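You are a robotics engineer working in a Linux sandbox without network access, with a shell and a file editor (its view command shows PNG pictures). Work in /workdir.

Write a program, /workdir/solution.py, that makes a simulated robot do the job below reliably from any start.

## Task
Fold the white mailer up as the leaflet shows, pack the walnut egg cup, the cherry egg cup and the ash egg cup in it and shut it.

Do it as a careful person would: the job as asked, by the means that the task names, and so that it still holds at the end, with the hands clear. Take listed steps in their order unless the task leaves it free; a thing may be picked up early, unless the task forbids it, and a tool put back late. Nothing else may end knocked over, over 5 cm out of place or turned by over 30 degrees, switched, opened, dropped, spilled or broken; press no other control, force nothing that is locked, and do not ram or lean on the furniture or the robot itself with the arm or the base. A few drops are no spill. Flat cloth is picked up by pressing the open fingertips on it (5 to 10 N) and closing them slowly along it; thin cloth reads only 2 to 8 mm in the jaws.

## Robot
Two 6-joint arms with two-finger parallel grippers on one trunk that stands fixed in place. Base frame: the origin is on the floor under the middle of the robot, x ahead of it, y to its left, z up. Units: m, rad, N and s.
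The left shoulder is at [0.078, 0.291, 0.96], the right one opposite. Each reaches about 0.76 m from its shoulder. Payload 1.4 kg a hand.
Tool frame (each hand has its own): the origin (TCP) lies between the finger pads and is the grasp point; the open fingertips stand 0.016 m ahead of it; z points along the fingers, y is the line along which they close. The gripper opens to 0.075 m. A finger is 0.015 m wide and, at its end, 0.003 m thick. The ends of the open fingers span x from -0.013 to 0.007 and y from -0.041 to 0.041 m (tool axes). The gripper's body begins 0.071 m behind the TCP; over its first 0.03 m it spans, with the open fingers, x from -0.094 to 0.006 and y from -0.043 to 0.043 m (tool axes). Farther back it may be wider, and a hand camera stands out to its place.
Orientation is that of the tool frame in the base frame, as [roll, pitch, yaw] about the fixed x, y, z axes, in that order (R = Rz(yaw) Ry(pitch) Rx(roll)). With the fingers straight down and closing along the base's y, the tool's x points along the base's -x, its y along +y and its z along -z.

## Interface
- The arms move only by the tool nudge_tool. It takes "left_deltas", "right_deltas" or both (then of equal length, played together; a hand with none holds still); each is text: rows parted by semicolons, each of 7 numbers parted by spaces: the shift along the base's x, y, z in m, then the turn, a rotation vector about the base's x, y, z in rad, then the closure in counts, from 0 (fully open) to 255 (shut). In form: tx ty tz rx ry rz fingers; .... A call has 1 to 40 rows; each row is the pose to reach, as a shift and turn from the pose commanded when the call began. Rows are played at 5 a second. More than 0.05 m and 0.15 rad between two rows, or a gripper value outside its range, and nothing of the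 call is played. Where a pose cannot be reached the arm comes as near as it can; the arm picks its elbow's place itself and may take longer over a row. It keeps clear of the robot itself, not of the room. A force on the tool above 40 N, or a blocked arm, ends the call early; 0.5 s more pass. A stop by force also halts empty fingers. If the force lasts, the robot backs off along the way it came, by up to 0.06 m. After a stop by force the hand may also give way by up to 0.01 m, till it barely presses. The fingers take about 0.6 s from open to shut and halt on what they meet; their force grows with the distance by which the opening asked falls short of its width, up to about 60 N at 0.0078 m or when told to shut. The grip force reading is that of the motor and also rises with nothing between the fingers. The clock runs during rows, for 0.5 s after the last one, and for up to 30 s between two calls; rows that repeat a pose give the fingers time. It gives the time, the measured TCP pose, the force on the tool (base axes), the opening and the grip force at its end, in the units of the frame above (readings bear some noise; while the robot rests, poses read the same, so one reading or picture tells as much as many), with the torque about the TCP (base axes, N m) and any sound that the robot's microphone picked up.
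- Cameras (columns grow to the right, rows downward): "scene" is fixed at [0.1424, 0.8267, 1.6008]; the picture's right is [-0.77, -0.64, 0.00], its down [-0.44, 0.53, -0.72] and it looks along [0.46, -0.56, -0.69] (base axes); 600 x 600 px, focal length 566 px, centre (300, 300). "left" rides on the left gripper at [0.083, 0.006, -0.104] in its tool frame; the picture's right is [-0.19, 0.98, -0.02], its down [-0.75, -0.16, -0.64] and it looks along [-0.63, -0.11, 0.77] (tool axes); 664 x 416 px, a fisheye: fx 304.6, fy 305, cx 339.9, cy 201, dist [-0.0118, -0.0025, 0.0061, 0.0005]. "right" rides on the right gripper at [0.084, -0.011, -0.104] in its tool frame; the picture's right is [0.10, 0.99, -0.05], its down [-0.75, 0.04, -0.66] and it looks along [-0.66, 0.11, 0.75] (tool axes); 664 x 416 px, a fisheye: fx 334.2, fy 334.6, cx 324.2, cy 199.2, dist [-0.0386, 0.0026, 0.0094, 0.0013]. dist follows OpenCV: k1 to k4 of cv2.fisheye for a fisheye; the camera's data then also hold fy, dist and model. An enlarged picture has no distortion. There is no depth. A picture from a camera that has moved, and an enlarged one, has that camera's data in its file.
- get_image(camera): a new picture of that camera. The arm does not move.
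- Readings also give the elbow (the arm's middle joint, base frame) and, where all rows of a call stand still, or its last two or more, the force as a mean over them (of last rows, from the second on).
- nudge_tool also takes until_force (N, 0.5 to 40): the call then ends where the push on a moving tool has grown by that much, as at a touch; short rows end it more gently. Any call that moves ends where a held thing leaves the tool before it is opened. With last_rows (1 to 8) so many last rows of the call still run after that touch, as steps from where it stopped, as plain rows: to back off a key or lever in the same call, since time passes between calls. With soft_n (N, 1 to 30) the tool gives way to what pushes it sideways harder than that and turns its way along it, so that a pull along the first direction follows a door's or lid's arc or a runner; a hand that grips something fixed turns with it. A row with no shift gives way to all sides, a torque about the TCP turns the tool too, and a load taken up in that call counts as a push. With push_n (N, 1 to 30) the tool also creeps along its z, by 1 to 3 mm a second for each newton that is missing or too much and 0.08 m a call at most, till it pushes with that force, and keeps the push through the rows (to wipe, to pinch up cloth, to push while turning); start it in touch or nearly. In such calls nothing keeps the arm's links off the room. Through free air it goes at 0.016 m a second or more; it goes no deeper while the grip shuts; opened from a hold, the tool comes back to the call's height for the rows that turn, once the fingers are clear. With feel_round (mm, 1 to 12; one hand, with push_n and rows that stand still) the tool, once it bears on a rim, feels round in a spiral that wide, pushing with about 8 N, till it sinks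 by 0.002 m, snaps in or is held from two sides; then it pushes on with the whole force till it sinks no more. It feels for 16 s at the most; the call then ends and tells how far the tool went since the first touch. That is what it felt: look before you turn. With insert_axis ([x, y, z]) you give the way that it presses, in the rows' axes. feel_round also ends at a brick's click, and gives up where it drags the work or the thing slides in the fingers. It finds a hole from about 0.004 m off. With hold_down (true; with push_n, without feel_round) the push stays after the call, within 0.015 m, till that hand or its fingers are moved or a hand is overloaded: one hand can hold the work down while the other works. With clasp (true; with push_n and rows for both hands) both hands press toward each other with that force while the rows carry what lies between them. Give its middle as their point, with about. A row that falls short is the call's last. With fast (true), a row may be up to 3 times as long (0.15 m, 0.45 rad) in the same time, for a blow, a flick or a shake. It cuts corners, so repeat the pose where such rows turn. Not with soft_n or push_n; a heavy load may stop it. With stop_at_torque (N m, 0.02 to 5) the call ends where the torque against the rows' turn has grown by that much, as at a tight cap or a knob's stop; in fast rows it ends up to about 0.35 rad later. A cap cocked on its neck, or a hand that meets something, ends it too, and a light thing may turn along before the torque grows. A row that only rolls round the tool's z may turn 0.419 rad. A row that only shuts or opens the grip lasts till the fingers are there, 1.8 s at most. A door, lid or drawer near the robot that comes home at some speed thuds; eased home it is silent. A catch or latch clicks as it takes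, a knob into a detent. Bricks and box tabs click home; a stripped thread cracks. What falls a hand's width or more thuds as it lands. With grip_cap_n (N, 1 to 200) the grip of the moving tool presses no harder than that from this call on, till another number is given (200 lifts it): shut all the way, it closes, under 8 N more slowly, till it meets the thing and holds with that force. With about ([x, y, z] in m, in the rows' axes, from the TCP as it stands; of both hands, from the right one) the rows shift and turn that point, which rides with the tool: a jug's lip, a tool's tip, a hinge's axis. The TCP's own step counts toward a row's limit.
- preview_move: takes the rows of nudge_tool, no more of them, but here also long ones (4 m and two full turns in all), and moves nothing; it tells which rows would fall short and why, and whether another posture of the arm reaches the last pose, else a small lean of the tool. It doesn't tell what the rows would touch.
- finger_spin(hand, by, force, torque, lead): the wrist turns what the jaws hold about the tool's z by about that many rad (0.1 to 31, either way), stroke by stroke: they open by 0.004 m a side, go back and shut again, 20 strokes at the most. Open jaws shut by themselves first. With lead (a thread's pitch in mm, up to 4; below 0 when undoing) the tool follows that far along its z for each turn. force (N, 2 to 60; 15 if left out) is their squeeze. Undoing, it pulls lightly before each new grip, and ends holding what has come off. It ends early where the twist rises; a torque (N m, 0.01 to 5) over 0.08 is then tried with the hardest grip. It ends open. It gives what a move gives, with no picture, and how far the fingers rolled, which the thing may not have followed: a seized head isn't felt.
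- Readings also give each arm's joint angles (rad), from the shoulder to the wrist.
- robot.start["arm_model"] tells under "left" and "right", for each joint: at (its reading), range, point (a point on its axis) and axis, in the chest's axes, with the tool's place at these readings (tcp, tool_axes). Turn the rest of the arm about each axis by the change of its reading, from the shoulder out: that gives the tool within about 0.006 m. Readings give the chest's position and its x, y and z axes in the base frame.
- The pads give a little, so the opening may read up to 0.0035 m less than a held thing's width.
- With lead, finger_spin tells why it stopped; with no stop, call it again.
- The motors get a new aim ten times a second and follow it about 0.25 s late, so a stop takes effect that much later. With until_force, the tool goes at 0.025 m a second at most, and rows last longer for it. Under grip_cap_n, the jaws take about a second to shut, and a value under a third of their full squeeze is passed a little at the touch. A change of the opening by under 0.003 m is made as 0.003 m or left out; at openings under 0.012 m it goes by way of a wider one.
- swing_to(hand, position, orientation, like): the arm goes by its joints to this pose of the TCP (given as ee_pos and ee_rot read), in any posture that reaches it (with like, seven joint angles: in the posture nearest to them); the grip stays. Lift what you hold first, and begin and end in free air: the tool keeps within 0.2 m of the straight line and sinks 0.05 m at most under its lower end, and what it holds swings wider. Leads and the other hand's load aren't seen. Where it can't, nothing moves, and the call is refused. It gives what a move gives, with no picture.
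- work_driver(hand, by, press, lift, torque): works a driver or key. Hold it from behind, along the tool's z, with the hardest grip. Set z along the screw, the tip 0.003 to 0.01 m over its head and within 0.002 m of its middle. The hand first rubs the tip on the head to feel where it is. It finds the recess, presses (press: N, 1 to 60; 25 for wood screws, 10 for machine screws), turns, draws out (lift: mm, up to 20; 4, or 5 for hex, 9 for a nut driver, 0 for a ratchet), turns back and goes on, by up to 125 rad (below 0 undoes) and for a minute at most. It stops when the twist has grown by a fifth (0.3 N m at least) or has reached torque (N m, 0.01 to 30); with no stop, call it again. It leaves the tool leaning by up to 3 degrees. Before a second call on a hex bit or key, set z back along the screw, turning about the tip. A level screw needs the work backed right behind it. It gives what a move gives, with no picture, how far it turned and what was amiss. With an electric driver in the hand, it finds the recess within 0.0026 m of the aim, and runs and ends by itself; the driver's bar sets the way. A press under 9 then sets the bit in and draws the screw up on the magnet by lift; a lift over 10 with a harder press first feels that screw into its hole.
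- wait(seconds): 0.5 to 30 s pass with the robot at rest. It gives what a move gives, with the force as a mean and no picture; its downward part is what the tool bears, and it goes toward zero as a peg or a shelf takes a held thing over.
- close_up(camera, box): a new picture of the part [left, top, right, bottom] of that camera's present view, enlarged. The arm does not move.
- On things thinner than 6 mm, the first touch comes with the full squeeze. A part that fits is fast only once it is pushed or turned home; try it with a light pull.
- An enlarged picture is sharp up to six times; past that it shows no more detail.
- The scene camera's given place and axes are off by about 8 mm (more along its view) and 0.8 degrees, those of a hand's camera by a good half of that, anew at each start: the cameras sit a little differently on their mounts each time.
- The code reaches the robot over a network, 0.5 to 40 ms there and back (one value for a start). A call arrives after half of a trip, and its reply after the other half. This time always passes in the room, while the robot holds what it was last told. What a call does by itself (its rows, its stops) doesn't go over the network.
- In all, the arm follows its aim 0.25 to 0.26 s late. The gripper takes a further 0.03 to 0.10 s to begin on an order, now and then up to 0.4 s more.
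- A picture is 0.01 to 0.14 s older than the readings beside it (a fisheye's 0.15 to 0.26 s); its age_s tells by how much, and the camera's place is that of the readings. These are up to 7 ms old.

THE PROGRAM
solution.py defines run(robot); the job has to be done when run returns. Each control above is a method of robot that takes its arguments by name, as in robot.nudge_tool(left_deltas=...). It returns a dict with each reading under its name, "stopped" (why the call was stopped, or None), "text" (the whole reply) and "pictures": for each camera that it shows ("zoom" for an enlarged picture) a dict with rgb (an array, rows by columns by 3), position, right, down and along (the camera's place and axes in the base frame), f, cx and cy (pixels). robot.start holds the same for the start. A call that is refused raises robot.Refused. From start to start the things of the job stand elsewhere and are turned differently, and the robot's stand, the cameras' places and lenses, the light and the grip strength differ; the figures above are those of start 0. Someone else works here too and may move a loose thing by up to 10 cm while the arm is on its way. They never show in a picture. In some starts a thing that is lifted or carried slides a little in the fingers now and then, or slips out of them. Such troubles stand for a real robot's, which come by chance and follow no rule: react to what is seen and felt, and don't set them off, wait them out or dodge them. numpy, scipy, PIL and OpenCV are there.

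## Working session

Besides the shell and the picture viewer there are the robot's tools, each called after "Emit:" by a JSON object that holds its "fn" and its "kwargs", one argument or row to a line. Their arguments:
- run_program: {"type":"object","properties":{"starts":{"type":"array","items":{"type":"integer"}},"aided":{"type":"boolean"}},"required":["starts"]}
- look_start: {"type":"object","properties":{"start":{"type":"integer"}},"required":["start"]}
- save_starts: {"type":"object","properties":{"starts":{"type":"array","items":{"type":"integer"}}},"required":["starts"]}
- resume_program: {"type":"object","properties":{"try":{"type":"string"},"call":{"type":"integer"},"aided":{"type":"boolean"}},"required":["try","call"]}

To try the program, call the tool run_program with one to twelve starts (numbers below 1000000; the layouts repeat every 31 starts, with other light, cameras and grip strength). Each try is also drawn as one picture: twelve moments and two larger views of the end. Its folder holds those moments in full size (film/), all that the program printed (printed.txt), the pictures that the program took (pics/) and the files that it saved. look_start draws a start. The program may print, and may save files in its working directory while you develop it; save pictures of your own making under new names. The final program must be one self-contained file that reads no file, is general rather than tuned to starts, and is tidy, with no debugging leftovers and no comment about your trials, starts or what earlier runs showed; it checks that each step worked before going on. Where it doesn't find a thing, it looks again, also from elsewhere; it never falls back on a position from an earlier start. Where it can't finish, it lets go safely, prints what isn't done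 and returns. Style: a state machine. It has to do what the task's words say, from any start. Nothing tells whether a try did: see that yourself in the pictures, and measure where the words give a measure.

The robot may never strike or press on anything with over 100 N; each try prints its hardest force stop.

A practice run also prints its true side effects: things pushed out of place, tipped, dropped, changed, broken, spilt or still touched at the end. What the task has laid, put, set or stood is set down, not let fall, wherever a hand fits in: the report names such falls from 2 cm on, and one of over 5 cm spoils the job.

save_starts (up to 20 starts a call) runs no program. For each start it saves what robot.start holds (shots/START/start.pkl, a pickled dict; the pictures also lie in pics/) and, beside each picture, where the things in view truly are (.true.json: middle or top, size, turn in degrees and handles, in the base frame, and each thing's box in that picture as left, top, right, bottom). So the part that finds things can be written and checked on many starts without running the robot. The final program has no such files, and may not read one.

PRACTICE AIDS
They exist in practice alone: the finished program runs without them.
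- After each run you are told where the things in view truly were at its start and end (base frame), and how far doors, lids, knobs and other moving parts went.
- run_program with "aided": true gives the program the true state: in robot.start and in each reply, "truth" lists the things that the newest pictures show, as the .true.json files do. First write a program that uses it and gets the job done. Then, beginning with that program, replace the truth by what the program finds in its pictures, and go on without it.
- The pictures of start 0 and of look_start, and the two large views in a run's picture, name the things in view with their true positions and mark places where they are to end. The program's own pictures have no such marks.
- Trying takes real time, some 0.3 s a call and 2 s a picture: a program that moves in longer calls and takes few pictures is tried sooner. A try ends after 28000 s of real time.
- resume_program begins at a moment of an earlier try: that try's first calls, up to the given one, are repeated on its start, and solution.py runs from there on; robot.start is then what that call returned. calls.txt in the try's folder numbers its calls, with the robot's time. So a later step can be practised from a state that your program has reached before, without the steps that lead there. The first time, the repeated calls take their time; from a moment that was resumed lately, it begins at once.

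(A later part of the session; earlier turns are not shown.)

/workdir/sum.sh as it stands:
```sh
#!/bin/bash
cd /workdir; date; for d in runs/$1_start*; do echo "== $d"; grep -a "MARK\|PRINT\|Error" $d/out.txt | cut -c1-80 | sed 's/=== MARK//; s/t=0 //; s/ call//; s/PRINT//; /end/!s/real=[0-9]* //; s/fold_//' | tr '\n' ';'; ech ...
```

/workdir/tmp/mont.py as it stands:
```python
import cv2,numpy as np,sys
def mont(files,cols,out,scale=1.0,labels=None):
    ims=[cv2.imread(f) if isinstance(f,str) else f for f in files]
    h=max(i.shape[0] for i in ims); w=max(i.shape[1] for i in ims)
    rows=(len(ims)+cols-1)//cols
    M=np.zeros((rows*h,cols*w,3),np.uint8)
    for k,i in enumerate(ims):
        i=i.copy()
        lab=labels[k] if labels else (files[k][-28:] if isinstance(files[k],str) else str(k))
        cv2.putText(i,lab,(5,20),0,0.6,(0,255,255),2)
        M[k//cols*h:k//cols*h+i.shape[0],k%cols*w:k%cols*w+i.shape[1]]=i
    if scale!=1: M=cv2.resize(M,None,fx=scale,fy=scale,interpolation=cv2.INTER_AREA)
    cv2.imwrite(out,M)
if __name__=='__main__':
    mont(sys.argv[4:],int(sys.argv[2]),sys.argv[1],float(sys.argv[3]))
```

View /workdir/tmp/m.png

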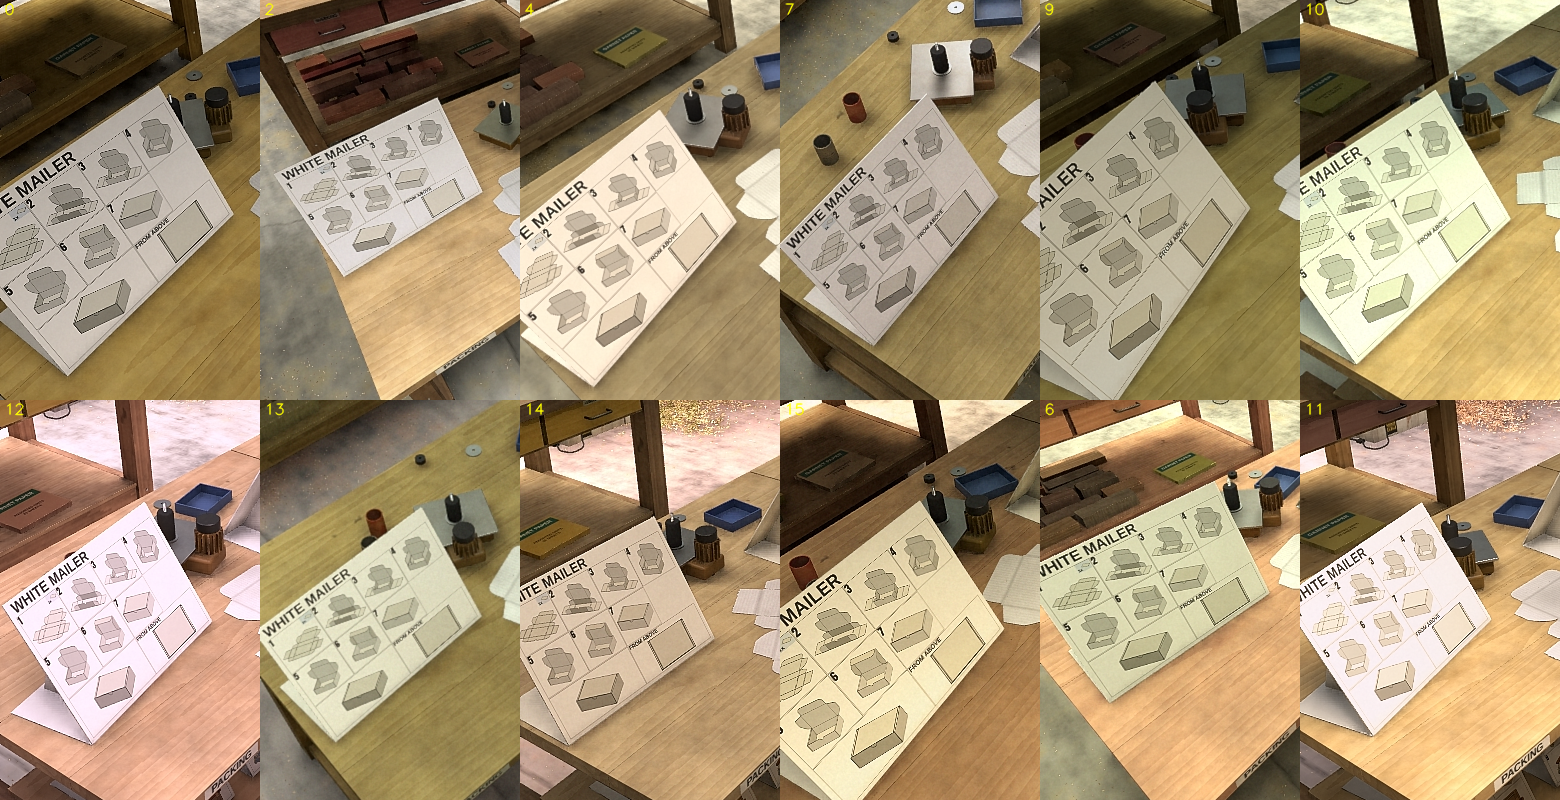

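Emit:
{"fn": "run_program", "kwargs": {
  "starts": [9,15,31,33,35,38,42,43,45,41,36,46],
  "aided": true
}}

```text
start 9: the program ran to its end; ended at 1496 s after 475 calls; force stops 0; side effects: none; picture: runs/072_start9/film.png
truly, at the start (base frame, m): white mailer middle [0.45, 0.171, 0.734], turned -96.0 degrees; walnut egg cup middle [0.563, -0.093, 0.754], turned -137.0 degrees; white mailer inside top [0.454, 0.171, 0.735], turned -96.0 degrees; cherry egg cup middle [0.412, -0.247, 0.754], turned -173.0 degrees; ash egg cup middle [0.432, -0.107, 0.754], turned 146.0 degrees; white mailer right front ear middle [0.355, 0.067, 0.734], turned to -0.0 degrees (shut 90.0, open 0.0); white mailer front wall middle [0.366, 0.18, 0.734], turned to 0.0 degrees (shut 90.0, open 0.0); white mailer right outer wall middle [0.438, 0.054, 0.734], turned to 0.0 degrees (shut 90.0, open 0.0); white mailer right wall top middle [0.435, 0.025, 0.734], turned to 0.0 degrees (shut 90.0, open 0.0); white mailer right inner wall middle [0.431, -0.004, 0.734], turned to 0.0 degrees (shut 90.0, open 0.0); white mailer left front ear middle [0.379, 0.294, 0.734], turned to -0.0 degrees (shut 90.0, open 0.0); white mailer right back ear middle [0.522, 0.049, 0.734], turned to 0.0 degrees (shut 90.0, open 0.0); white mailer back wall middle [0.536, 0.162, 0.734], turned to -0.0 degrees (shut 90.0, open 0.0); white mailer left outer wall middle [0.463, 0.288, 0.734], turned to 0.0 degrees (shut 90.0, open 0.0); white mailer left wall top middle [0.466, 0.318, 0.734], turned to 0.0 degrees (shut 90.0, open 0.0); white mailer left inner wall middle [0.469, 0.346, 0.734], turned to 0.0 degrees (shut 90.0, open 0.0)
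truly, at the end (base frame, m): white mailer middle [0.448, 0.042, 0.734], turned -64.0 degrees
truly, parts that move: white mailer right front ear turns from 90 (shut) to 0 (open) degrees: -0 at the start, -27.7 to 154.8 on the way, 89.5 at the end; white mailer front wall turns from 90 (shut) to 0 (open) degrees: 0 at the start, 0 to 149.7 on the way, 89.1 at the end; white mailer right outer wall turns from 90 (shut) to 0 (open) degrees: 0 at the start, 0 to 90.5 on the way, 89.5 at the end; white mailer right wall top turns from 90 (shut) to 0 (open) degrees: 0 at the start, -0.1 to 100 on the way, 86.8 at the end; white mailer right inner wall turns from 90 (shut) to 0 (open) degrees: 0 at the start, 0 to 98.1 on the way, 92.4 at the end; white mailer left front ear turns from 90 (shut) to 0 (open) degrees: -0 at the start, -27.7 to 151.7 on the way, 89.5 at the end; white mailer right back ear turns from 90 (shut) to 0 (open) degrees: 0 at the start, -3 to 171.9 on the way, 89.5 at the end; white mailer back wall turns from 90 (shut) to 0 (open) degrees: -0 at the start, -0.5 to 91.4 on the way, 91.4 at the end

start 15: the program ran to its end; ended at 1496 s after 470 calls; force stops 0; side effects: none; picture: runs/072_start15/film.png
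truly, at the start (base frame, m): white mailer middle [0.5, 0.155, 0.731], turned -76.0 degrees; walnut egg cup middle [0.454, -0.248, 0.75], turned 158.0 degrees; white mailer inside top [0.503, 0.156, 0.732], turned -76.0 degrees; cherry egg cup middle [0.404, -0.1, 0.75], turned -9.0 degrees; ash egg cup middle [0.596, -0.157, 0.75], turned 25.0 degrees; white mailer front wall middle [0.417, 0.135, 0.731], turned to 0.0 degrees (shut 90.0, open 0.0); white mailer left front ear middle [0.391, 0.246, 0.731], turned to -0.0 degrees (shut 90.0, open 0.0); white mailer right front ear middle [0.445, 0.024, 0.731], turned to -0.0 degrees (shut 90.0, open 0.0); white mailer left outer wall middle [0.471, 0.269, 0.731], turned to 0.0 degrees (shut 90.0, open 0.0); white mailer right inner wall middle [0.541, -0.016, 0.731], turned to 0.0 degrees (shut 90.0, open 0.0); white mailer left wall top middle [0.464, 0.298, 0.731], turned to 0.0 degrees (shut 90.0, open 0.0); white mailer right wall top middle [0.535, 0.012, 0.731], turned to 0.0 degrees (shut 90.0, open 0.0); white mailer right outer wall middle [0.528, 0.04, 0.731], turned to 0.0 degrees (shut 90.0, open 0.0); white mailer left inner wall middle [0.458, 0.326, 0.731], turned to 0.0 degrees (shut 90.0, open 0.0); white mailer back wall middle [0.583, 0.175, 0.731], turned to -0.0 degrees (shut 90.0, open 0.0); white mailer left back ear middle [0.554, 0.286, 0.731], turned to 0.0 degrees (shut 90.0, open 0.0)
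truly, at the end (base frame, m): white mailer middle [0.491, 0.049, 0.731], turned -62.0 degrees; white mailer inside top [0.495, 0.051, 0.732], turned -62.0 degrees; cherry egg cup middle [0.459, 0.09, 0.752], turned 97.0 degrees; ash egg cup middle [0.505, 0.056, 0.752], turned 41.0 degrees
truly, parts that move: white mailer front wall turns from 90 (shut) to 0 (open) degrees: 0 at the start, 0 to 147.6 on the way, 89.1 at the end; white mailer left front ear turns from 90 (shut) to 0 (open) degrees: -0 at the start, -24.2 to 157.2 on the way, 89.5 at the end; white mailer right front ear turns from 90 (shut) to 0 (open) degrees: -0 at the start, -24.2 to 148.4 on the way, 89.5 at the end; white mailer left outer wall turns from 90 (shut) to 0 (open) degrees: 0 at the start, 0 to 90.5 on the way, 89.5 at the end; white mailer right inner wall turns from 90 (shut) to 0 (open) degrees: 0 at the start, 0 to 106.4 on the way, 91.5 at the end; white mailer left wall top turns from 90 (shut) to 0 (open) degrees: 0 at the start, -0.1 to 102.9 on the way, 88.3 at the end; white mailer right wall top turns from 90 (shut) to 0 (open) degrees: 0 at the start, -0.1 to 102.9 on the way, 87.7 at the end; white mailer right outer wall turns from 90 (shut) to 0 (open) degrees: 0 at the start, 0 to 90.5 on the way, 89.5 at the end

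start 31: the program ran to its end; ended at 808 s after 245 calls; force stops 0; side effects: none; picture: runs/072_start31/film.png
truly, at the start (base frame, m): white mailer middle [0.493, 0.183, 0.739], turned -94.0 degrees; walnut egg cup middle [0.516, -0.234, 0.76], turned 70.0 degrees; white mailer inside top [0.497, 0.183, 0.74], turned -94.0 degrees; cherry egg cup middle [0.426, -0.111, 0.76], turned -14.0 degrees; ash egg cup middle [0.579, -0.117, 0.76], turned -13.0 degrees; white mailer front wall middle [0.408, 0.19, 0.739], turned to 0.0 degrees (shut 90.0, open 0.0); white mailer right front ear middle [0.4, 0.076, 0.739], turned to -0.0 degrees (shut 90.0, open 0.0); white mailer left front ear middle [0.417, 0.303, 0.739], turned to -0.0 degrees (shut 90.0, open 0.0); white mailer right outer wall middle [0.484, 0.066, 0.739], turned to 0.0 degrees (shut 90.0, open 0.0); white mailer right wall top middle [0.482, 0.036, 0.739], turned to 0.0 degrees (shut 90.0, open 0.0); white mailer right inner wall middle [0.48, 0.008, 0.739], turned to 0.0 degrees (shut 90.0, open 0.0); white mailer left outer wall middle [0.501, 0.301, 0.739], turned to 0.0 degrees (shut 90.0, open 0.0); white mailer left wall top middle [0.504, 0.33, 0.739], turned to 0.0 degrees (shut 90.0, open 0.0); white mailer back wall middle [0.578, 0.177, 0.739], turned to -0.0 degrees (shut 90.0, open 0.0); white mailer left inner wall middle [0.506, 0.359, 0.739], turned to 0.0 degrees (shut 90.0, open 0.0); white mailer right back ear middle [0.568, 0.063, 0.739], turned to 0.0 degrees (shut 90.0, open 0.0)
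truly, at the end (base frame, m): white mailer middle [0.483, 0.05, 0.739], turned -88.0 degrees; walnut egg cup middle [0.552, -0.385, 0.76], turned 71.0 degrees; white mailer inside top [0.487, 0.05, 0.74], turned -88.0 degrees; cherry egg cup middle [0.469, -0.385, 0.76], turned -13.0 degrees; ash egg cup middle [0.632, -0.38, 0.76], turned -12.0 degrees
truly, parts that move: white mailer front wall turns from 90 (shut) to 0 (open) degrees: 0 at the start, 0 to 149.6 on the way, 75.2 at the end; white mailer right front ear turns from 90 (shut) to 0 (open) degrees: -0 at the start, -27.7 to 144.6 on the way, 86 at the end; white mailer left front ear turns from 90 (shut) to 0 (open) degrees: -0 at the start, -27.7 to 147.1 on the way, 87.5 at the end; white mailer right outer wall turns from 90 (shut) to 0 (open) degrees: 0 at the start, 0 to 0.4 on the way, 0.3 at the end; white mailer right wall top turns from 90 (shut) to 0 (open) degrees: 0 at the start, 0 to 0 on the way, 0 at the end; white mailer right inner wall turns from 90 (shut) to 0 (open) degrees: 0 at the start, 0 to 0.1 on the way, 0.1 at the end; white mailer left outer wall turns from 90 (shut) to 0 (open) degrees: 0 at the start, 0 to 6.1 on the way, 0.1 at the end; white mailer left wall top turns from 90 (shut) to 0 (open) degrees: 0 at the start, 0 to 2.6 on the way, 1.1 at the end

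start 33: the program ran to its end; ended at 1367 s after 440 calls; force stops 0; side effects: none; picture: runs/072_start33/film.png
truly, at the start (base frame, m): white mailer middle [0.482, 0.305, 0.734], turned -92.0 degrees; walnut egg cup middle [0.523, -0.072, 0.754], turned 33.0 degrees; white mailer inside top [0.486, 0.305, 0.735], turned -92.0 degrees; cherry egg cup middle [0.566, 0.049, 0.754], turned -73.0 degrees; ash egg cup middle [0.473, 0.02, 0.754], turned -178.0 degrees; white mailer right front ear middle [0.394, 0.194, 0.734], turned to -0.0 degrees (shut 90.0, open 0.0); white mailer front wall middle [0.397, 0.308, 0.734], turned to 0.0 degrees (shut 90.0, open 0.0); white mailer right outer wall middle [0.478, 0.187, 0.734], turned to -0.0 degrees (shut 90.0, open 0.0); white mailer left front ear middle [0.401, 0.422, 0.734], turned to -0.0 degrees (shut 90.0, open 0.0); white mailer right wall top middle [0.477, 0.158, 0.734], turned to 0.0 degrees (shut 90.0, open 0.0); white mailer right inner wall middle [0.476, 0.129, 0.734], turned to 0.0 degrees (shut 90.0, open 0.0); white mailer left outer wall middle [0.485, 0.423, 0.734], turned to -0.0 degrees (shut 90.0, open 0.0); white mailer right back ear middle [0.562, 0.188, 0.734], turned to 0.0 degrees (shut 90.0, open 0.0); white mailer back wall middle [0.567, 0.302, 0.734], turned to -0.0 degrees (shut 90.0, open 0.0); white mailer left wall top middle [0.486, 0.452, 0.734], turned to 0.0 degrees (shut 90.0, open 0.0); white mailer left inner wall middle [0.487, 0.481, 0.734], turned to 0.0 degrees (shut 90.0, open 0.0)
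truly, at the end (base frame, m): white mailer middle [0.464, 0.028, 0.734], turned -63.0 degrees; walnut egg cup middle [0.435, 0.067, 0.756], turned 140.0 degrees; cherry egg cup middle [0.478, -0.023, 0.756], turned 10.0 degrees; ash egg cup middle [0.477, 0.033, 0.756], turned -162.0 degrees
truly, parts that move: white mailer right front ear turns from 90 (shut) to 0 (open) degrees: -0 at the start, -18.9 to 152.3 on the way, 89.5 at the end; white mailer front wall turns from 90 (shut) to 0 (open) degrees: 0 at the start, 0 to 145.7 on the way, 89.1 at the end; white mailer right outer wall turns from 90 (shut) to 0 (open) degrees: -0 at the start, -0 to 90.5 on the way, 89.5 at the end; white mailer left front ear turns from 90 (shut) to 0 (open) degrees: -0 at the start, -18.9 to 154 on the way, 89.5 at the end; white mailer right wall top turns from 90 (shut) to 0 (open) degrees: 0 at the start, -0.1 to 103.5 on the way, 87.1 at the end; white mailer right inner wall turns from 90 (shut) to 0 (open) degrees: 0 at the start, 0 to 98.7 on the way, 92.1 at the end; white mailer left outer wall turns from 90 (shut) to 0 (open) degrees: -0 at the start, -0 to 90.5 on the way, 89.5 at the end; white mailer right back ear turns from 90 (shut) to 0 (open) degrees: 0 at the start, -4.3 to 156.5 on the way, 89.5 at the end

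start 35: the program ran to its end; ended at 1629 s after 495 calls; force stops 0; side effects: none; picture: runs/072_start35/film.png
truly, at the start (base frame, m): white mailer middle [0.479, 0.199, 0.744], turned -91.0 degrees; walnut egg cup middle [0.527, -0.274, 0.764], turned 81.0 degrees; white mailer inside top [0.483, 0.199, 0.745], turned -91.0 degrees; cherry egg cup middle [0.428, -0.192, 0.764], turned 154.0 degrees; ash egg cup middle [0.517, -0.15, 0.764], turned -175.0 degrees; white mailer right front ear middle [0.392, 0.087, 0.744], turned to -0.0 degrees (shut 90.0, open 0.0); white mailer front wall middle [0.394, 0.202, 0.744], turned to 0.0 degrees (shut 90.0, open 0.0); white mailer right outer wall middle [0.476, 0.081, 0.744], turned to -0.0 degrees (shut 90.0, open 0.0); white mailer right wall top middle [0.475, 0.052, 0.744], turned to 0.0 degrees (shut 90.0, open 0.0); white mailer right inner wall middle [0.475, 0.023, 0.744], turned to 0.0 degrees (shut 90.0, open 0.0); white mailer left front ear middle [0.398, 0.316, 0.744], turned to -0.0 degrees (shut 90.0, open 0.0); white mailer right back ear middle [0.56, 0.083, 0.744], turned to 0.0 degrees (shut 90.0, open 0.0); white mailer back wall middle [0.565, 0.197, 0.744], turned to -0.0 degrees (shut 90.0, open 0.0); white mailer left outer wall middle [0.482, 0.317, 0.744], turned to -0.0 degrees (shut 90.0, open 0.0); white mailer left wall top middle [0.483, 0.347, 0.744], turned to 0.0 degrees (shut 90.0, open 0.0); white mailer left inner wall middle [0.484, 0.375, 0.744], turned to 0.0 degrees (shut 90.0, open 0.0)
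truly, at the end (base frame, m): white mailer middle [0.441, 0.055, 0.744], turned -62.0 degrees; walnut egg cup middle [0.449, 0.06, 0.766], turned 79.0 degrees; white mailer inside top [0.444, 0.057, 0.745], turned -62.0 degrees; cherry egg cup middle [0.412, 0.093, 0.766], turned -23.0 degrees; ash egg cup middle [0.456, 0.005, 0.766], turned -74.0 degrees
truly, parts that move: white mailer right front ear turns from 90 (shut) to 0 (open) degrees: -0 at the start, -27.7 to 147.3 on the way, 89.5 at the end; white mailer front wall turns from 90 (shut) to 0 (open) degrees: 0 at the start, 0 to 149.6 on the way, 89 at the end; white mailer right outer wall turns from 90 (shut) to 0 (open) degrees: -0 at the start, -0 to 90.5 on the way, 89.5 at the end; white mailer right wall top turns from 90 (shut) to 0 (open) degrees: 0 at the start, -0.1 to 100.5 on the way, 87.7 at the end; white mailer right inner wall turns from 90 (shut) to 0 (open) degrees: 0 at the start, 0 to 105.5 on the way, 91.5 at the end; white mailer left front ear turns from 90 (shut) to 0 (open) degrees: -0 at the start, -27.7 to 156.7 on the way, 89.5 at the end; white mailer right back ear turns from 90 (shut) to 0 (open) degrees: 0 at the start, -2.4 to 154.6 on the way, 89.5 at the end; white mailer back wall turns from 90 (shut) to 0 (open) degrees: -0 at the start, -0.2 to 91.8 on the way, 91.4 at the end

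start 38: the program ran to its end; ended at 1400 s after 436 calls; force stops 0; side effects: none; picture: runs/072_start38/film.png
truly, at the start (base frame, m): white mailer middle [0.395, 0.164, 0.749], turned -96.0 degrees; walnut egg cup middle [0.434, -0.081, 0.77], turned -41.0 degrees; white mailer inside top [0.399, 0.163, 0.75], turned -96.0 degrees; cherry egg cup middle [0.482, -0.319, 0.77], turned 6.0 degrees; ash egg cup middle [0.45, -0.255, 0.77], turned 99.0 degrees; white mailer right inner wall middle [0.376, -0.012, 0.749], turned to 0.0 degrees (shut 90.0, open 0.0); white mailer front wall middle [0.31, 0.172, 0.749], turned to 0.0 degrees (shut 90.0, open 0.0); white mailer right front ear middle [0.299, 0.059, 0.749], turned to -0.0 degrees (shut 90.0, open 0.0); white mailer right wall top middle [0.379, 0.017, 0.749], turned to 0.0 degrees (shut 90.0, open 0.0); white mailer right outer wall middle [0.382, 0.046, 0.749], turned to 0.0 degrees (shut 90.0, open 0.0); white mailer left front ear middle [0.323, 0.286, 0.749], turned to -0.0 degrees (shut 90.0, open 0.0); white mailer back wall middle [0.48, 0.155, 0.749], turned to -0.0 degrees (shut 90.0, open 0.0); white mailer left outer wall middle [0.407, 0.281, 0.749], turned to 0.0 degrees (shut 90.0, open 0.0); white mailer right back ear middle [0.466, 0.041, 0.749], turned to 0.0 degrees (shut 90.0, open 0.0); white mailer left wall top middle [0.41, 0.31, 0.749], turned to 0.0 degrees (shut 90.0, open 0.0); white mailer left back ear middle [0.49, 0.268, 0.749], turned to 0.0 degrees (shut 90.0, open 0.0)
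truly, at the end (base frame, m): 
truly, parts that move: white mailer right inner wall turns from 90 (shut) to 0 (open) degrees: 0 at the start, 0 to 102.3 on the way, 91 at the end; white mailer front wall turns from 90 (shut) to 0 (open) degrees: 0 at the start, 0 to 151.5 on the way, 89.1 at the end; white mailer right front ear turns from 90 (shut) to 0 (open) degrees: -0 at the start, -34.3 to 152 on the way, 89.5 at the end; white mailer right wall top turns from 90 (shut) to 0 (open) degrees: 0 at the start, 0 to 101.1 on the way, 88.2 at the end; white mailer right outer wall turns from 90 (shut) to 0 (open) degrees: 0 at the start, 0 to 90.5 on the way, 89.5 at the end; white mailer left front ear turns from 90 (shut) to 0 (open) degrees: -0 at the start, -34.3 to 155.3 on the way, 89.5 at the end; white mailer back wall turns from 90 (shut) to 0 (open) degrees: -0 at the start, -0.1 to 91.8 on the way, 91.4 at the end; white mailer left outer wall turns from 90 (shut) to 0 (open) degrees: 0 at the start, 0 to 90.5 on the way, 89.5 at the end

start 42: the program ran to its end; ended at 1557 s after 461 calls; force stops 0; side effects: none; picture: runs/072_start42/film.png
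truly, at the start (base frame, m): white mailer middle [0.347, 0.213, 0.749], turned -86.0 degrees; walnut egg cup middle [0.377, -0.153, 0.77], turned 31.0 degrees; white mailer inside top [0.351, 0.213, 0.75], turned -86.0 degrees; cherry egg cup middle [0.428, -0.049, 0.77], turned 110.0 degrees; ash egg cup middle [0.502, -0.023, 0.77], turned -157.0 degrees; white mailer front wall middle [0.262, 0.207, 0.749], turned to 0.0 degrees (shut 90.0, open 0.0); white mailer right front ear middle [0.271, 0.093, 0.749], turned to -0.0 degrees (shut 90.0, open 0.0); white mailer right outer wall middle [0.355, 0.095, 0.749], turned to 0.0 degrees (shut 90.0, open 0.0); white mailer right wall top middle [0.357, 0.066, 0.749], turned to 0.0 degrees (shut 90.0, open 0.0); white mailer right inner wall middle [0.359, 0.037, 0.749], turned to 0.0 degrees (shut 90.0, open 0.0); white mailer back wall middle [0.432, 0.218, 0.749], turned to -0.0 degrees (shut 90.0, open 0.0); white mailer right back ear middle [0.438, 0.104, 0.749], turned to 0.0 degrees (shut 90.0, open 0.0); white mailer left front ear middle [0.255, 0.321, 0.749], turned to -0.0 degrees (shut 90.0, open 0.0); white mailer left outer wall middle [0.339, 0.33, 0.749], turned to 0.0 degrees (shut 90.0, open 0.0); white mailer left wall top middle [0.337, 0.36, 0.749], turned to 0.0 degrees (shut 90.0, open 0.0); white mailer left back ear middle [0.423, 0.332, 0.749], turned to 0.0 degrees (shut 90.0, open 0.0)
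truly, at the end (base frame, m): white mailer middle [0.408, 0.043, 0.749], turned -61.0 degrees; walnut egg cup middle [0.374, 0.087, 0.772], turned -6.0 degrees; white mailer inside top [0.412, 0.045, 0.75], turned -61.0 degrees; ash egg cup middle [0.43, -0.007, 0.772], turned -73.0 degrees; mailer leaflet middle [0.593, 0.636, 0.881], turned -73.0 degrees
truly, parts that move: white mailer front wall turns from 90 (shut) to 0 (open) degrees: 0 at the start, 0 to 161.2 on the way, 89.1 at the end; white mailer right front ear turns from 90 (shut) to 0 (open) degrees: -0 at the start, -72.7 to 155.8 on the way, 89.5 at the end; white mailer right outer wall turns from 90 (shut) to 0 (open) degrees: 0 at the start, 0 to 90.5 on the way, 89.5 at the end; white mailer right wall top turns from 90 (shut) to 0 (open) degrees: 0 at the start, -0.1 to 102.7 on the way, 88 at the end; white mailer right inner wall turns from 90 (shut) to 0 (open) degrees: 0 at the start, 0 to 96.5 on the way, 91.3 at the end; white mailer back wall turns from 90 (shut) to 0 (open) degrees: -0 at the start, -0.3 to 91.8 on the way, 91.3 at the end; white mailer right back ear turns from 90 (shut) to 0 (open) degrees: 0 at the start, -6.3 to 157.9 on the way, 89.5 at the end; white mailer left front ear turns from 90 (shut) to 0 (open) degrees: -0 at the start, -72.7 to 150.9 on the way, 89.5 at the end

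start 43: the program ran to its end; ended at 1779 s after 543 calls; force stops 0; side effects: none; picture: runs/072_start43/film.png
truly, at the start (base frame, m): white mailer middle [0.441, 0.21, 0.731], turned -93.0 degrees; walnut egg cup middle [0.607, 0.022, 0.75], turned 84.0 degrees; white mailer inside top [0.445, 0.21, 0.732], turned -93.0 degrees; cherry egg cup middle [0.579, -0.083, 0.75], turned 55.0 degrees; ash egg cup middle [0.526, -0.112, 0.75], turned 124.0 degrees; white mailer front wall middle [0.356, 0.215, 0.731], turned to 0.0 degrees (shut 90.0, open 0.0); white mailer left front ear middle [0.363, 0.329, 0.731], turned to -0.0 degrees (shut 90.0, open 0.0); white mailer right front ear middle [0.351, 0.101, 0.731], turned to -0.0 degrees (shut 90.0, open 0.0); white mailer left outer wall middle [0.447, 0.328, 0.731], turned to 0.0 degrees (shut 90.0, open 0.0); white mailer left wall top middle [0.449, 0.357, 0.731], turned to 0.0 degrees (shut 90.0, open 0.0); white mailer right outer wall middle [0.434, 0.092, 0.731], turned to 0.0 degrees (shut 90.0, open 0.0); white mailer left inner wall middle [0.45, 0.386, 0.731], turned to 0.0 degrees (shut 90.0, open 0.0); white mailer back wall middle [0.526, 0.205, 0.731], turned to -0.0 degrees (shut 90.0, open 0.0); white mailer right wall top middle [0.433, 0.063, 0.731], turned to 0.0 degrees (shut 90.0, open 0.0); white mailer left back ear middle [0.531, 0.319, 0.731], turned to 0.0 degrees (shut 90.0, open 0.0); white mailer right inner wall middle [0.431, 0.034, 0.731], turned to 0.0 degrees (shut 90.0, open 0.0)
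truly, at the end (base frame, m): white mailer middle [0.488, 0.024, 0.731], turned -95.0 degrees; walnut egg cup middle [0.51, 0.531, 0.75], turned 84.0 degrees; white mailer inside top [0.492, 0.024, 0.732], turned -95.0 degrees; cherry egg cup middle [0.587, -0.401, 0.75], turned 56.0 degrees; ash egg cup middle [0.499, -0.403, 0.75], turned 129.0 degrees
truly, parts that move: white mailer front wall turns from 90 (shut) to 0 (open) degrees: 0 at the start, 0 to 148.8 on the way, 91.4 at the end; white mailer left front ear turns from 90 (shut) to 0 (open) degrees: -0 at the start, -27.5 to 155.5 on the way, 89.5 at the end; white mailer right front ear turns from 90 (shut) to 0 (open) degrees: -0 at the start, -27.5 to 151.5 on the way, 89.5 at the end; white mailer left outer wall turns from 90 (shut) to 0 (open) degrees: 0 at the start, 0 to 90.5 on the way, 89.5 at the end; white mailer left wall top turns from 90 (shut) to 0 (open) degrees: 0 at the start, 0 to 103.1 on the way, 87.1 at the end; white mailer right outer wall turns from 90 (shut) to 0 (open) degrees: 0 at the start, 0 to 90.5 on the way, 89.5 at the end; white mailer left inner wall turns from 90 (shut) to 0 (open) degrees: 0 at the start, 0 to 96.4 on the way, 92.2 at the end; white mailer back wall turns from 90 (shut) to 0 (open) degrees: -0 at the start, -0.2 to 91.8 on the way, 89.4 at the end

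start 45: the program ran to its end; ended at 1518 s after 478 calls; force stops 0; side effects: none; picture: runs/072_start45/film.png
truly, at the start (base frame, m): white mailer middle [0.503, 0.092, 0.746], turned 23.0 degrees; walnut egg cup middle [0.414, -0.221, 0.767], turned -2.0 degrees; white mailer inside top [0.501, 0.096, 0.747], turned 23.0 degrees; cherry egg cup middle [0.324, -0.208, 0.767], turned 126.0 degrees; ash egg cup middle [0.535, -0.13, 0.767], turned -59.0 degrees; white mailer left back ear middle [0.365, 0.124, 0.746], turned to 0.0 degrees (shut 90.0, open 0.0); white mailer left lid wing middle [0.341, 0.21, 0.746], turned to 0.0 degrees (shut 90.0, open 0.0); white mailer left inner wall middle [0.341, 0.022, 0.746], turned to 0.0 degrees (shut 90.0, open 0.0); white mailer left wall top middle [0.367, 0.034, 0.746], turned to 0.0 degrees (shut 90.0, open 0.0); white mailer left outer wall middle [0.394, 0.045, 0.746], turned to -0.0 degrees (shut 90.0, open 0.0); white mailer back wall middle [0.469, 0.171, 0.746], turned to -0.0 degrees (shut 90.0, open 0.0); white mailer lid middle [0.436, 0.248, 0.746], turned to -0.0 degrees (shut 90.0, open 0.0); white mailer left front ear middle [0.431, -0.03, 0.746], turned to -0.0 degrees (shut 90.0, open 0.0); white mailer tuck flap middle [0.404, 0.323, 0.746], turned to -0.0 degrees (shut 90.0, open 0.0); white mailer front wall middle [0.536, 0.014, 0.746], turned to 0.0 degrees (shut 90.0, open 0.0); white mailer right lid wing middle [0.529, 0.291, 0.746], turned to 0.0 degrees (shut 90.0, open 0.0)
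truly, at the end (base frame, m): white mailer middle [0.422, 0.042, 0.746], turned -61.0 degrees; walnut egg cup middle [0.431, 0.049, 0.769], turned 20.0 degrees; white mailer inside top [0.426, 0.044, 0.747], turned -61.0 degrees; cherry egg cup middle [0.395, 0.08, 0.769], turned -69.0 degrees; ash egg cup middle [0.445, -0.005, 0.769], turned 128.0 degrees
truly, parts that move: white mailer left back ear turns from 90 (shut) to 0 (open) degrees: 0 at the start, -3.9 to 159.7 on the way, 89.5 at the end; white mailer left lid wing turns from 90 (shut) to 0 (open) degrees: 0 at the start, -5.9 to 160.4 on the way, 88.9 at the end; white mailer left inner wall turns from 90 (shut) to 0 (open) degrees: 0 at the start, 0 to 97.5 on the way, 92.5 at the end; white mailer left wall top turns from 90 (shut) to 0 (open) degrees: 0 at the start, 0 to 103 on the way, 86.8 at the end; white mailer left outer wall turns from 90 (shut) to 0 (open) degrees: -0 at the start, -0.3 to 90.5 on the way, 89.5 at the end; white mailer back wall turns from 90 (shut) to 0 (open) degrees: -0 at the start, -0.5 to 91.8 on the way, 91.3 at the end; white mailer lid turns from 90 (shut) to 0 (open) degrees: -0 at the start, -50.8 to 90.7 on the way, 90.7 at the end; white mailer left front ear turns from 90 (shut) to 0 (open) degrees: -0 at the start, -29.7 to 151.6 on the way, 89.5 at the end

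start 41: the program ran to its end; ended at 1512 s after 462 calls; force stops 0; side effects: none; picture: runs/072_start41/film.png
truly, at the start (base frame, m): white mailer middle [0.507, 0.134, 0.75], turned 32.0 degrees; walnut egg cup middle [0.393, -0.276, 0.771], turned -59.0 degrees; white mailer inside top [0.505, 0.138, 0.751], turned 32.0 degrees; cherry egg cup middle [0.496, -0.089, 0.771], turned 157.0 degrees; ash egg cup middle [0.403, -0.073, 0.771], turned -144.0 degrees; white mailer left back ear middle [0.366, 0.145, 0.75], turned to 0.0 degrees (shut 90.0, open 0.0); white mailer left inner wall middle [0.358, 0.041, 0.75], turned to 0.0 degrees (shut 90.0, open 0.0); white mailer left wall top middle [0.382, 0.056, 0.75], turned to 0.0 degrees (shut 90.0, open 0.0); white mailer left outer wall middle [0.407, 0.072, 0.75], turned to -0.0 degrees (shut 90.0, open 0.0); white mailer left lid wing middle [0.329, 0.226, 0.75], turned to 0.0 degrees (shut 90.0, open 0.0); white mailer left front ear middle [0.455, 0.003, 0.75], turned to -0.0 degrees (shut 90.0, open 0.0); white mailer back wall middle [0.462, 0.207, 0.75], turned to -0.0 degrees (shut 90.0, open 0.0); white mailer lid middle [0.417, 0.278, 0.75], turned to -0.0 degrees (shut 90.0, open 0.0); white mailer front wall middle [0.553, 0.062, 0.75], turned to 0.0 degrees (shut 90.0, open 0.0); white mailer tuck flap middle [0.374, 0.347, 0.75], turned to -0.0 degrees (shut 90.0, open 0.0); white mailer right back ear middle [0.559, 0.266, 0.75], turned to 0.0 degrees (shut 90.0, open 0.0)
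truly, at the end (base frame, m): white mailer middle [0.423, 0.046, 0.75], turned -63.0 degrees; walnut egg cup middle [0.395, 0.087, 0.773], turned 75.0 degrees; white mailer inside top [0.426, 0.048, 0.751], turned -63.0 degrees; cherry egg cup middle [0.429, 0.045, 0.773], turned -112.0 degrees; ash egg cup middle [0.441, -0.004, 0.773], turned -40.0 degrees
truly, parts that move: white mailer left back ear turns from 90 (shut) to 0 (open) degrees: 0 at the start, -6.4 to 156 on the way, 89.5 at the end; white mailer left inner wall turns from 90 (shut) to 0 (open) degrees: 0 at the start, 0 to 106.6 on the way, 90.9 at the end; white mailer left wall top turns from 90 (shut) to 0 (open) degrees: 0 at the start, -0.1 to 103 on the way, 88.3 at the end; white mailer left outer wall turns from 90 (shut) to 0 (open) degrees: -0 at the start, -0 to 90.5 on the way, 89.5 at the end; white mailer left lid wing turns from 90 (shut) to 0 (open) degrees: 0 at the start, -2.2 to 156.4 on the way, 93 at the end; white mailer left front ear turns from 90 (shut) to 0 (open) degrees: -0 at the start, -27.7 to 154.4 on the way, 89.5 at the end; white mailer back wall turns from 90 (shut) to 0 (open) degrees: -0 at the start, -0.1 to 91.8 on the way, 91.4 at the end; white mailer lid turns from 90 (shut) to 0 (open) degrees: -0 at the start, -54.6 to 90.7 on the way, 90.7 at the end

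start 36: the program ran to its end; ended at 1436 s after 451 calls; force stops 0; side effects: none; picture: runs/072_start36/film.png
truly, at the start (base frame, m): white mailer middle [0.377, 0.233, 0.75], turned -61.0 degrees; walnut egg cup middle [0.339, -0.002, 0.77], turned 143.0 degrees; white mailer inside top [0.381, 0.235, 0.751], turned -61.0 degrees; cherry egg cup middle [0.433, -0.08, 0.77], turned 57.0 degrees; ash egg cup middle [0.352, -0.087, 0.77], turned 108.0 degrees; white mailer front wall middle [0.303, 0.191, 0.75], turned to 0.0 degrees (shut 90.0, open 0.0); white mailer right front ear middle [0.359, 0.092, 0.75], turned to -0.0 degrees (shut 90.0, open 0.0); white mailer right outer wall middle [0.434, 0.13, 0.75], turned to -0.0 degrees (shut 90.0, open 0.0); white mailer left front ear middle [0.248, 0.292, 0.75], turned to -0.0 degrees (shut 90.0, open 0.0); white mailer back wall middle [0.452, 0.274, 0.75], turned to -0.0 degrees (shut 90.0, open 0.0); white mailer left outer wall middle [0.32, 0.336, 0.75], turned to -0.0 degrees (shut 90.0, open 0.0); white mailer right wall top middle [0.449, 0.104, 0.75], turned to 0.0 degrees (shut 90.0, open 0.0); white mailer left wall top middle [0.306, 0.362, 0.75], turned to 0.0 degrees (shut 90.0, open 0.0); white mailer right back ear middle [0.506, 0.174, 0.75], turned to 0.0 degrees (shut 90.0, open 0.0); white mailer right inner wall middle [0.463, 0.079, 0.75], turned to 0.0 degrees (shut 90.0, open 0.0); white mailer left back ear middle [0.395, 0.373, 0.75], turned to 0.0 degrees (shut 90.0, open 0.0)
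truly, at the end (base frame, m): white mailer middle [0.42, 0.042, 0.75], turned -63.0 degrees; ash egg cup middle [0.429, 0.046, 0.772], turned 123.0 degrees
truly, parts that move: white mailer front wall turns from 90 (shut) to 0 (open) degrees: 0 at the start, 0 to 149.8 on the way, 89.1 at the end; white mailer right front ear turns from 90 (shut) to 0 (open) degrees: -0 at the start, -27.7 to 148.4 on the way, 89.5 at the end; white mailer right outer wall turns from 90 (shut) to 0 (open) degrees: -0 at the start, -0 to 90.5 on the way, 89.5 at the end; white mailer left front ear turns from 90 (shut) to 0 (open) degrees: -0 at the start, -27.7 to 156.3 on the way, 89.5 at the end; white mailer back wall turns from 90 (shut) to 0 (open) degrees: -0 at the start, -0.2 to 91.8 on the way, 91.4 at the end; white mailer left outer wall turns from 90 (shut) to 0 (open) degrees: -0 at the start, -0 to 90.5 on the way, 89.5 at the end; white mailer right wall top turns from 90 (shut) to 0 (open) degrees: 0 at the start, -0.1 to 102.8 on the way, 88.7 at the end; white mailer left wall top turns from 90 (shut) to 0 (open) degrees: 0 at the start, -0.1 to 103 on the way, 86.4 at the end

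start 46: the program ran to its end; ended at 1351 s after 414 calls; force stops 0; side effects: none; picture: runs/072_start46/film.png
truly, at the start (base frame, m): white mailer middle [0.5, 0.155, 0.731], turned -76.0 degrees; walnut egg cup middle [0.454, -0.248, 0.75], turned 158.0 degrees; white mailer inside top [0.503, 0.156, 0.732], turned -76.0 degrees; cherry egg cup middle [0.404, -0.1, 0.75], turned -9.0 degrees; ash egg cup middle [0.596, -0.157, 0.75], turned 25.0 degrees; white mailer front wall middle [0.417, 0.135, 0.731], turned to 0.0 degrees (shut 90.0, open 0.0); white mailer right front ear middle [0.445, 0.024, 0.731], turned to -0.0 degrees (shut 90.0, open 0.0); white mailer left front ear middle [0.391, 0.246, 0.731], turned to -0.0 degrees (shut 90.0, open 0.0); white mailer right outer wall middle [0.528, 0.04, 0.731], turned to 0.0 degrees (shut 90.0, open 0.0); white mailer left outer wall middle [0.471, 0.269, 0.731], turned to 0.0 degrees (shut 90.0, open 0.0); white mailer right wall top middle [0.535, 0.012, 0.731], turned to 0.0 degrees (shut 90.0, open 0.0); white mailer left wall top middle [0.464, 0.298, 0.731], turned to 0.0 degrees (shut 90.0, open 0.0); white mailer right inner wall middle [0.541, -0.016, 0.731], turned to 0.0 degrees (shut 90.0, open 0.0); white mailer left inner wall middle [0.458, 0.326, 0.731], turned to 0.0 degrees (shut 90.0, open 0.0); white mailer back wall middle [0.583, 0.175, 0.731], turned to -0.0 degrees (shut 90.0, open 0.0); white mailer right back ear middle [0.608, 0.064, 0.731], turned to 0.0 degrees (shut 90.0, open 0.0)
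truly, at the end (base frame, m): 
truly, parts that move: white mailer front wall turns from 90 (shut) to 0 (open) degrees: 0 at the start, 0 to 145.2 on the way, 89.1 at the end; white mailer right front ear turns from 90 (shut) to 0 (open) degrees: -0 at the start, -17.4 to 151.8 on the way, 89.5 at the end; white mailer left front ear turns from 90 (shut) to 0 (open) degrees: -0 at the start, -17.4 to 152.9 on the way, 89.5 at the end; white mailer right outer wall turns from 90 (shut) to 0 (open) degrees: 0 at the start, 0 to 90.5 on the way, 89.5 at the end; white mailer left outer wall turns from 90 (shut) to 0 (open) degrees: 0 at the start, 0 to 90.5 on the way, 89.5 at the end; white mailer right wall top turns from 90 (shut) to 0 (open) degrees: 0 at the start, -0.1 to 102.1 on the way, 87.5 at the end; white mailer left wall top turns from 90 (shut) to 0 (open) degrees: 0 at the start, -0.1 to 103.1 on the way, 86.7 at the end; white mailer right inner wall turns from 90 (shut) to 0 (open) degrees: 0 at the start, 0 to 97.9 on the way, 91.7 at the end
```

```bash
cd /workdir && ./sum.sh 072
```

```text
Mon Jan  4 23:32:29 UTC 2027
== runs/072_start15
 survey t=17 3; clear_cups 34; front 63; back 97; ears 129; walls 190; wings 277; tuck 335; tuck: no card is in the right jaws; pack 384; shut 444; check_lid t=1474 464; leave 468; The mailer is folded, packed and shut.; end 470;
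== runs/072_start31
 survey t=14 3; clear_cups 33; front 62; back 98; ears 129; ears: there is no place for the next fold; ears: there is no place for the next fold; ears: there is no place for the next fold; ears: there is no place for the next fold; ears: there is no place for the next fold; ears: there is no place for the next fold; ears: there is no place for the next fold; ears: there is no place for the next fold; ears: there is no place for the next fold; Not done: fold ears, fold walls, fold wings, fold tuck, pack, shut, check ; end 245;
== runs/072_start33
 survey t=13 3; clear_cups 31; front 66; back 119; ears 150; walls 208; wings 279; tuck 341; pack 353; pack: an egg cup isn't where it should be; shut 418; check_lid t=1353 436; leave 439; The mailer is folded, packed and shut.; end 440;
== runs/072_start35
 survey t=14 3; clear_cups 35; front 63; back 100; ears 133; walls 198; wings 289; wings: no card is in the left jaws; tuck 384; pack 414; pack: an egg cup isn't where it should be; shut 471; check_lid t=1614 491; leave 494; The mailer is folded, packed and shut.; end 495;
== runs/072_start36
 survey t=14 3; clear_cups 33; front 63; back 98; ears 133; walls 193; wings 272; tuck 365; pack 376; shut 428; check_lid t=1420 447; leave 450; The mailer is folded, packed and shut.; end 451;
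== runs/072_start38
 survey t=15 3; clear_cups 35; front 62; back 96; ears 127; walls 185; wings 265; tuck 348; pack 364; shut 413; check_lid t=1381 431; leave 434; The mailer is folded, packed and shut.; end 436;
== runs/072_start41
 survey t=17 3; clear_cups 34; clear_cups: no egg cup is in the jaws; front 83; back 144; ears 174; walls 232; wings 317; tuck 382; pack 391; shut 441; check_lid t=1499 458; leave 461; The mailer is folded, packed and shut.; end 462;
== runs/072_start42
 survey t=13 3; clear_cups 34; front 61; back 105; ears 136; walls 196; wings 282; tuck 361; tuck: no card is in the right jaws; pack 388; shut 440; check_lid t=1541 457; leave 460; The mailer is folded, packed and shut.; end 461;
== runs/072_start43
 survey t=12 3; clear_cups 33; clear_cups: an egg cup isn't where it should be; front 79; back 107; ears 138; walls 197; wings 276; tuck 342; tuck: no card is in the right jaws; tuck: not all egg cups were found; tuck: not all egg cups were found; tuck: not all egg cups were found; tuck: not all egg cups were found; tuck: not all egg cups were found; tuck: not all egg cups were found; Not done: fold tuck, pack, shut, check lid, leave; end 543;
== runs/072_start45
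 survey t=16 3; clear_cups 36; front 63; back 123; back: no card is in the right jaws; ears 187; walls 245; wings 316; tuck 393; pack 411; shut 450; check_lid t=1498 473; leave 476; The mailer is folded, packed and shut.; end 478;
== runs/072_start46
 survey t=17 3; clear_cups 33; front 63; back 99; ears 131; walls 191; wings 261; tuck 326; pack 342; shut 391; check_lid t=1331 409; leave 412; The mailer is folded, packed and shut.; end 414;
== runs/072_start9
 survey t=16 3; clear_cups 37; front 66; front: the right hand was stopped; back 126; ears 171; walls 234; wings 305; tuck 381; pack 394; shut 451; check_lid t=1475 470; leave 473; The mailer is folded, packed and shut.; end 475;
```

```bash
cd /workdir; python3 log.py "072_start31" "MARK fold_back" 700; for s in 15 35 42 43 45; do echo "== $s"; grep -a -B2 -A1 "no card is" runs/072_start$s/out.txt | cut -c1-150; done; echo == 9;  grep -a -B3 -A2 "was stopped" runs/072_start9/out.txt | cut -c1-200
```

```text
# fold_back t=0 call 98;  best_place 13 (415,170,-110); 107r @417,178,-109; 122l back=6 lid=8 rw=15; 129r back=71? lid=-12? rw=-7; 
# fold_ears t=0 call 129;  best_place 12 (466,40,-90); 138r @468,50,-88; 149l front=74 back=66 @478,49,-89; 155l lfe=88; 166l back=61 lbe=92; 183r rfe=86; 
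PRINT fold_ears: there is no place for the next fold;  search_cups [[538, -404], [457, -402], [618, -401]] edge 368,2.4; 
PRINT fold_ears: there is no place for the next fold;  search_cups [[452, -400], [535, -400], [613, -398]] edge 368,2.4; 
PRINT fold_ears: there is no place for the next fold;  search_cups [[534, -398], [451, -398], [614, -396]] edge 368,2.4; 
PRINT fold_ears: there is no place for the ne
== 15
[367] look l 0.66x569 1.4s box=[447  45 731],-89,0 est=[448.9  37.2 729.7],-89.3  lw=88/88
[373] look r 0.70x306 1.4s box=[448  44 731],-89,0 est=[451.3  38.7 729.9],-89.4  tuck=60/-10
PRINT fold_tuck: no card is in the right jaws
[377] look s 0.85x346 1.6s box=[448  44 731],-89,0 est=[452.   37.1 729.9],-89.4  tuck=60/58~25 lw=88/90
== 35
[294] look r 0.75x529 1.6s box=[403  28 744],-89,0 est=[393.8  17.9 744. ],-90.3  lw=?/12
[298] look l 0.69x512 1.6s box=[407  30 744],-89,0 est=[398.2  14.1 744.1],-90.8  front=91/90 lw=1/12
PRINT fold_wings: no card is in the left jaws
[302] look s 0.80x518 9.2s box=[408  30 744],-89,0 est=[400.2  19.  744.1],-90.4  lid=-24/-24 lw=-2/2 rw=-8/-9
== 42
-- fold_tuck 372
[374] look r 0.78x489 0.8s box=[370  33 749],-92,0 est=[370.   33.5 749.5],-92.3  back=89/90 lid=-30/-31 tuck=62/-5
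PRINT fold_tuck: no card is in the right jaws
[378] look s 0.81x400 5.1s box=[371  33 749],-93,0 est=[370.1  31.2 749.5],-93.1  tuck=62/58
== 43
-- fold_tuck 364
[366] look r 0.68x320 2.7s box=[488  24 731],-95,0 est=[485.3  29.6 730.3],-94.8  lid=-29/-30 tuck=61/5 rw=93/94
PRINT fold_tuck: no card is in the right jaws
[370] look s 0.79x617 5.3s box=[488  24 731],-95,0 est=[485.8  29.2 730.3],-95.3  tuck=62/5~25 lw=91/96
== 45
[135] look l 0.97x240 0.1s box=[358 130 746],-109,0 est=[347.4 128.1 746.3],-109.4 
[140] look r 0.98x194 0.1s box=[358 130 746],-109,0 est=[350.6 127.5 746.1],-108.8 
PRINT fold_back: no card is in the right jaws
[146] look s 0.94x548 0.1s box=[361 125 746],-108,0 est=[353.5 124.2 746.4],-108.3 
== 9
[83] look l 0.98x387 0.1s box=[435 167 734],-95,0 est=[449.7 168.7 726.7],-96.1 
[87] look r 0.97x278 0.1s box=[435 167 734],-95,0 est=[447.4 171.1 726.7],-96.1 
   !! 89 right hand out of reach, approached as far as the arm can: row 19 (row 19: the arm would meet the other arm; short by 0.013 m and 0.0 rad)
PRINT fold_front: the right hand was stopped
   !! 90 right hand out of reach, approached as far as the arm can: row 4 (row 4: the arm would meet the other arm; short by 0.009 m and 0.0 rad)
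[92] look s 0.92x421 0.9s box=[435 167 734],-95,0 est=[449.6 169.  726.6],-95.8  front=39/39
```

```bash
cd /workdir && for s in 15 42 43; do echo "== $s"; sed -n '/MARK fold_tuck/,/no card is/p' runs/072_start$s/out.txt | sed 's/box=.*est=\[[^]]*\],[-0-9.]*//' | cut -c1-120; done; echo == 35; sed -n '/click, click/,/no card is/p' runs/072_start35/out.txt | sed 's/box=.*est=\[[^]]*\],[-0-9.]*//' | cut -c1-120 | tail -9
```

```text
== 15
=== MARK fold_tuck t=0 real=1769 call 335
[338] look l 0.68x526 1.1s   lid=-6/-6 tuck=?/1
[344] look r 0.89x224 0.1s   rw=88/90
[351] look r 0.80x538 4.8s   back=89/90 lid=?/-26 tuck=?/49
[353] look r 0.84x591 1.8s   lid=?/-28 tuck=60/-10
-- fold_tuck 353
  best_place 13 (450,40,-90) 0s
[359] look r 0.79x375 0.3s   lid=-27/-27 rw=88/86
  carry right (450,40,-90) 26s
[364] look r 0.88x523 0.1s   tuck=60/-10~2 rw=88/88
[367] look l 0.66x569 1.4s   lw=88/88
[373] look r 0.70x306 1.4s   tuck=60/-10
PRINT fold_tuck: no card is in the right jaws
== 42
=== MARK fold_tuck t=0 real=2101 call 361
[363] look r 0.86x374 0.1s   lid=-6/-6
[370] look r 0.81x564 3.2s   lid=?/-31 tuck=?/59
[372] look r 0.79x492 1.4s   tuck=?/-5
-- fold_tuck 372
[374] look r 0.78x489 0.8s   back=89/90 lid=-30/-31 tuck=62/-5
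PRINT fold_tuck: no card is in the right jaws
== 43
=== MARK fold_tuck t=0 real=1909 call 342
[345] look l 0.71x504 0.9s   lid=-5/-5 tuck=?/2 lw=91/93
[351] look r 0.85x270 0.1s   rw=93/93
[358] look r 0.75x687 6.4s   back=89/90 lid=?/-28 tuck=?/60
[360] look r 0.70x502 2.9s   lid=?/-30 tuck=?/21
[362] look r 0.76x510 5.3s   lw=?/95~5
[364] look r 0.75x546 6.3s   tuck=?/4 rw=93/104~5
-- fold_tuck 364
[366] look r 0.68x320 2.7s   lid=-29/-30 tuck=61/5 rw=93/94
PRINT fold_tuck: no card is in the right jaws
== 35
[283] look l 0.80x476 0.5s   lfe=90/93~2 lt=82/89 li=97/97
   !! 284 heard: click, click
[287] look l 0.80x518 0.8s   back=89/90 lfe=90/90 lbe=90/90 lt=88/88 li=91/92 lw=1/2
[289] look l 0.84x691 0.3s  
-- fold_walls 289
=== MARK fold_wings t=0 real=1305 call 289
[294] look r 0.75x529 1.6s   lw=?/12
[298] look l 0.69x512 1.6s   front=91/90 lw=1/12
PRINT fold_wings: no card is in the left jaws
```

```bash
cd /workdir && sed -n '/def solve/,$p' src/40_view.py
```

```text
    def solve(self):
        open_creases = [name for name in NAMES[1:] if self.doubt[name] > 6]

        def settled():
            return ~np.any([np.zeros(len(NAMES), bool)] + [CARRIED[name] for name in open_creases], 0)

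        self.find_camera(settled())
        while open_creases:
            name = open_creases.pop(0)
            self.mailer = self.mailer.folded({name: self.scan(name, settled() | CARRIED[name], 2.5 * self.doubt[name])[0]})
            self.refine((5, 3), settled())
        self.repair()
        self.retract()
        return self.judge() > max(20, 0.26 * len(self.found))
```

```bash
cd /workdir && python3 tmp/mont.py tmp/m.png 3 0.75 runs/072_start15/v351r.jpg runs/072_start15/v353r.jpg runs/072_start42/v372r.jpg runs/072_start43/v360r.jpg runs/072_start35/v294r.jpg runs/072_start35/v298l.jpg
```

```text
(no output)
```

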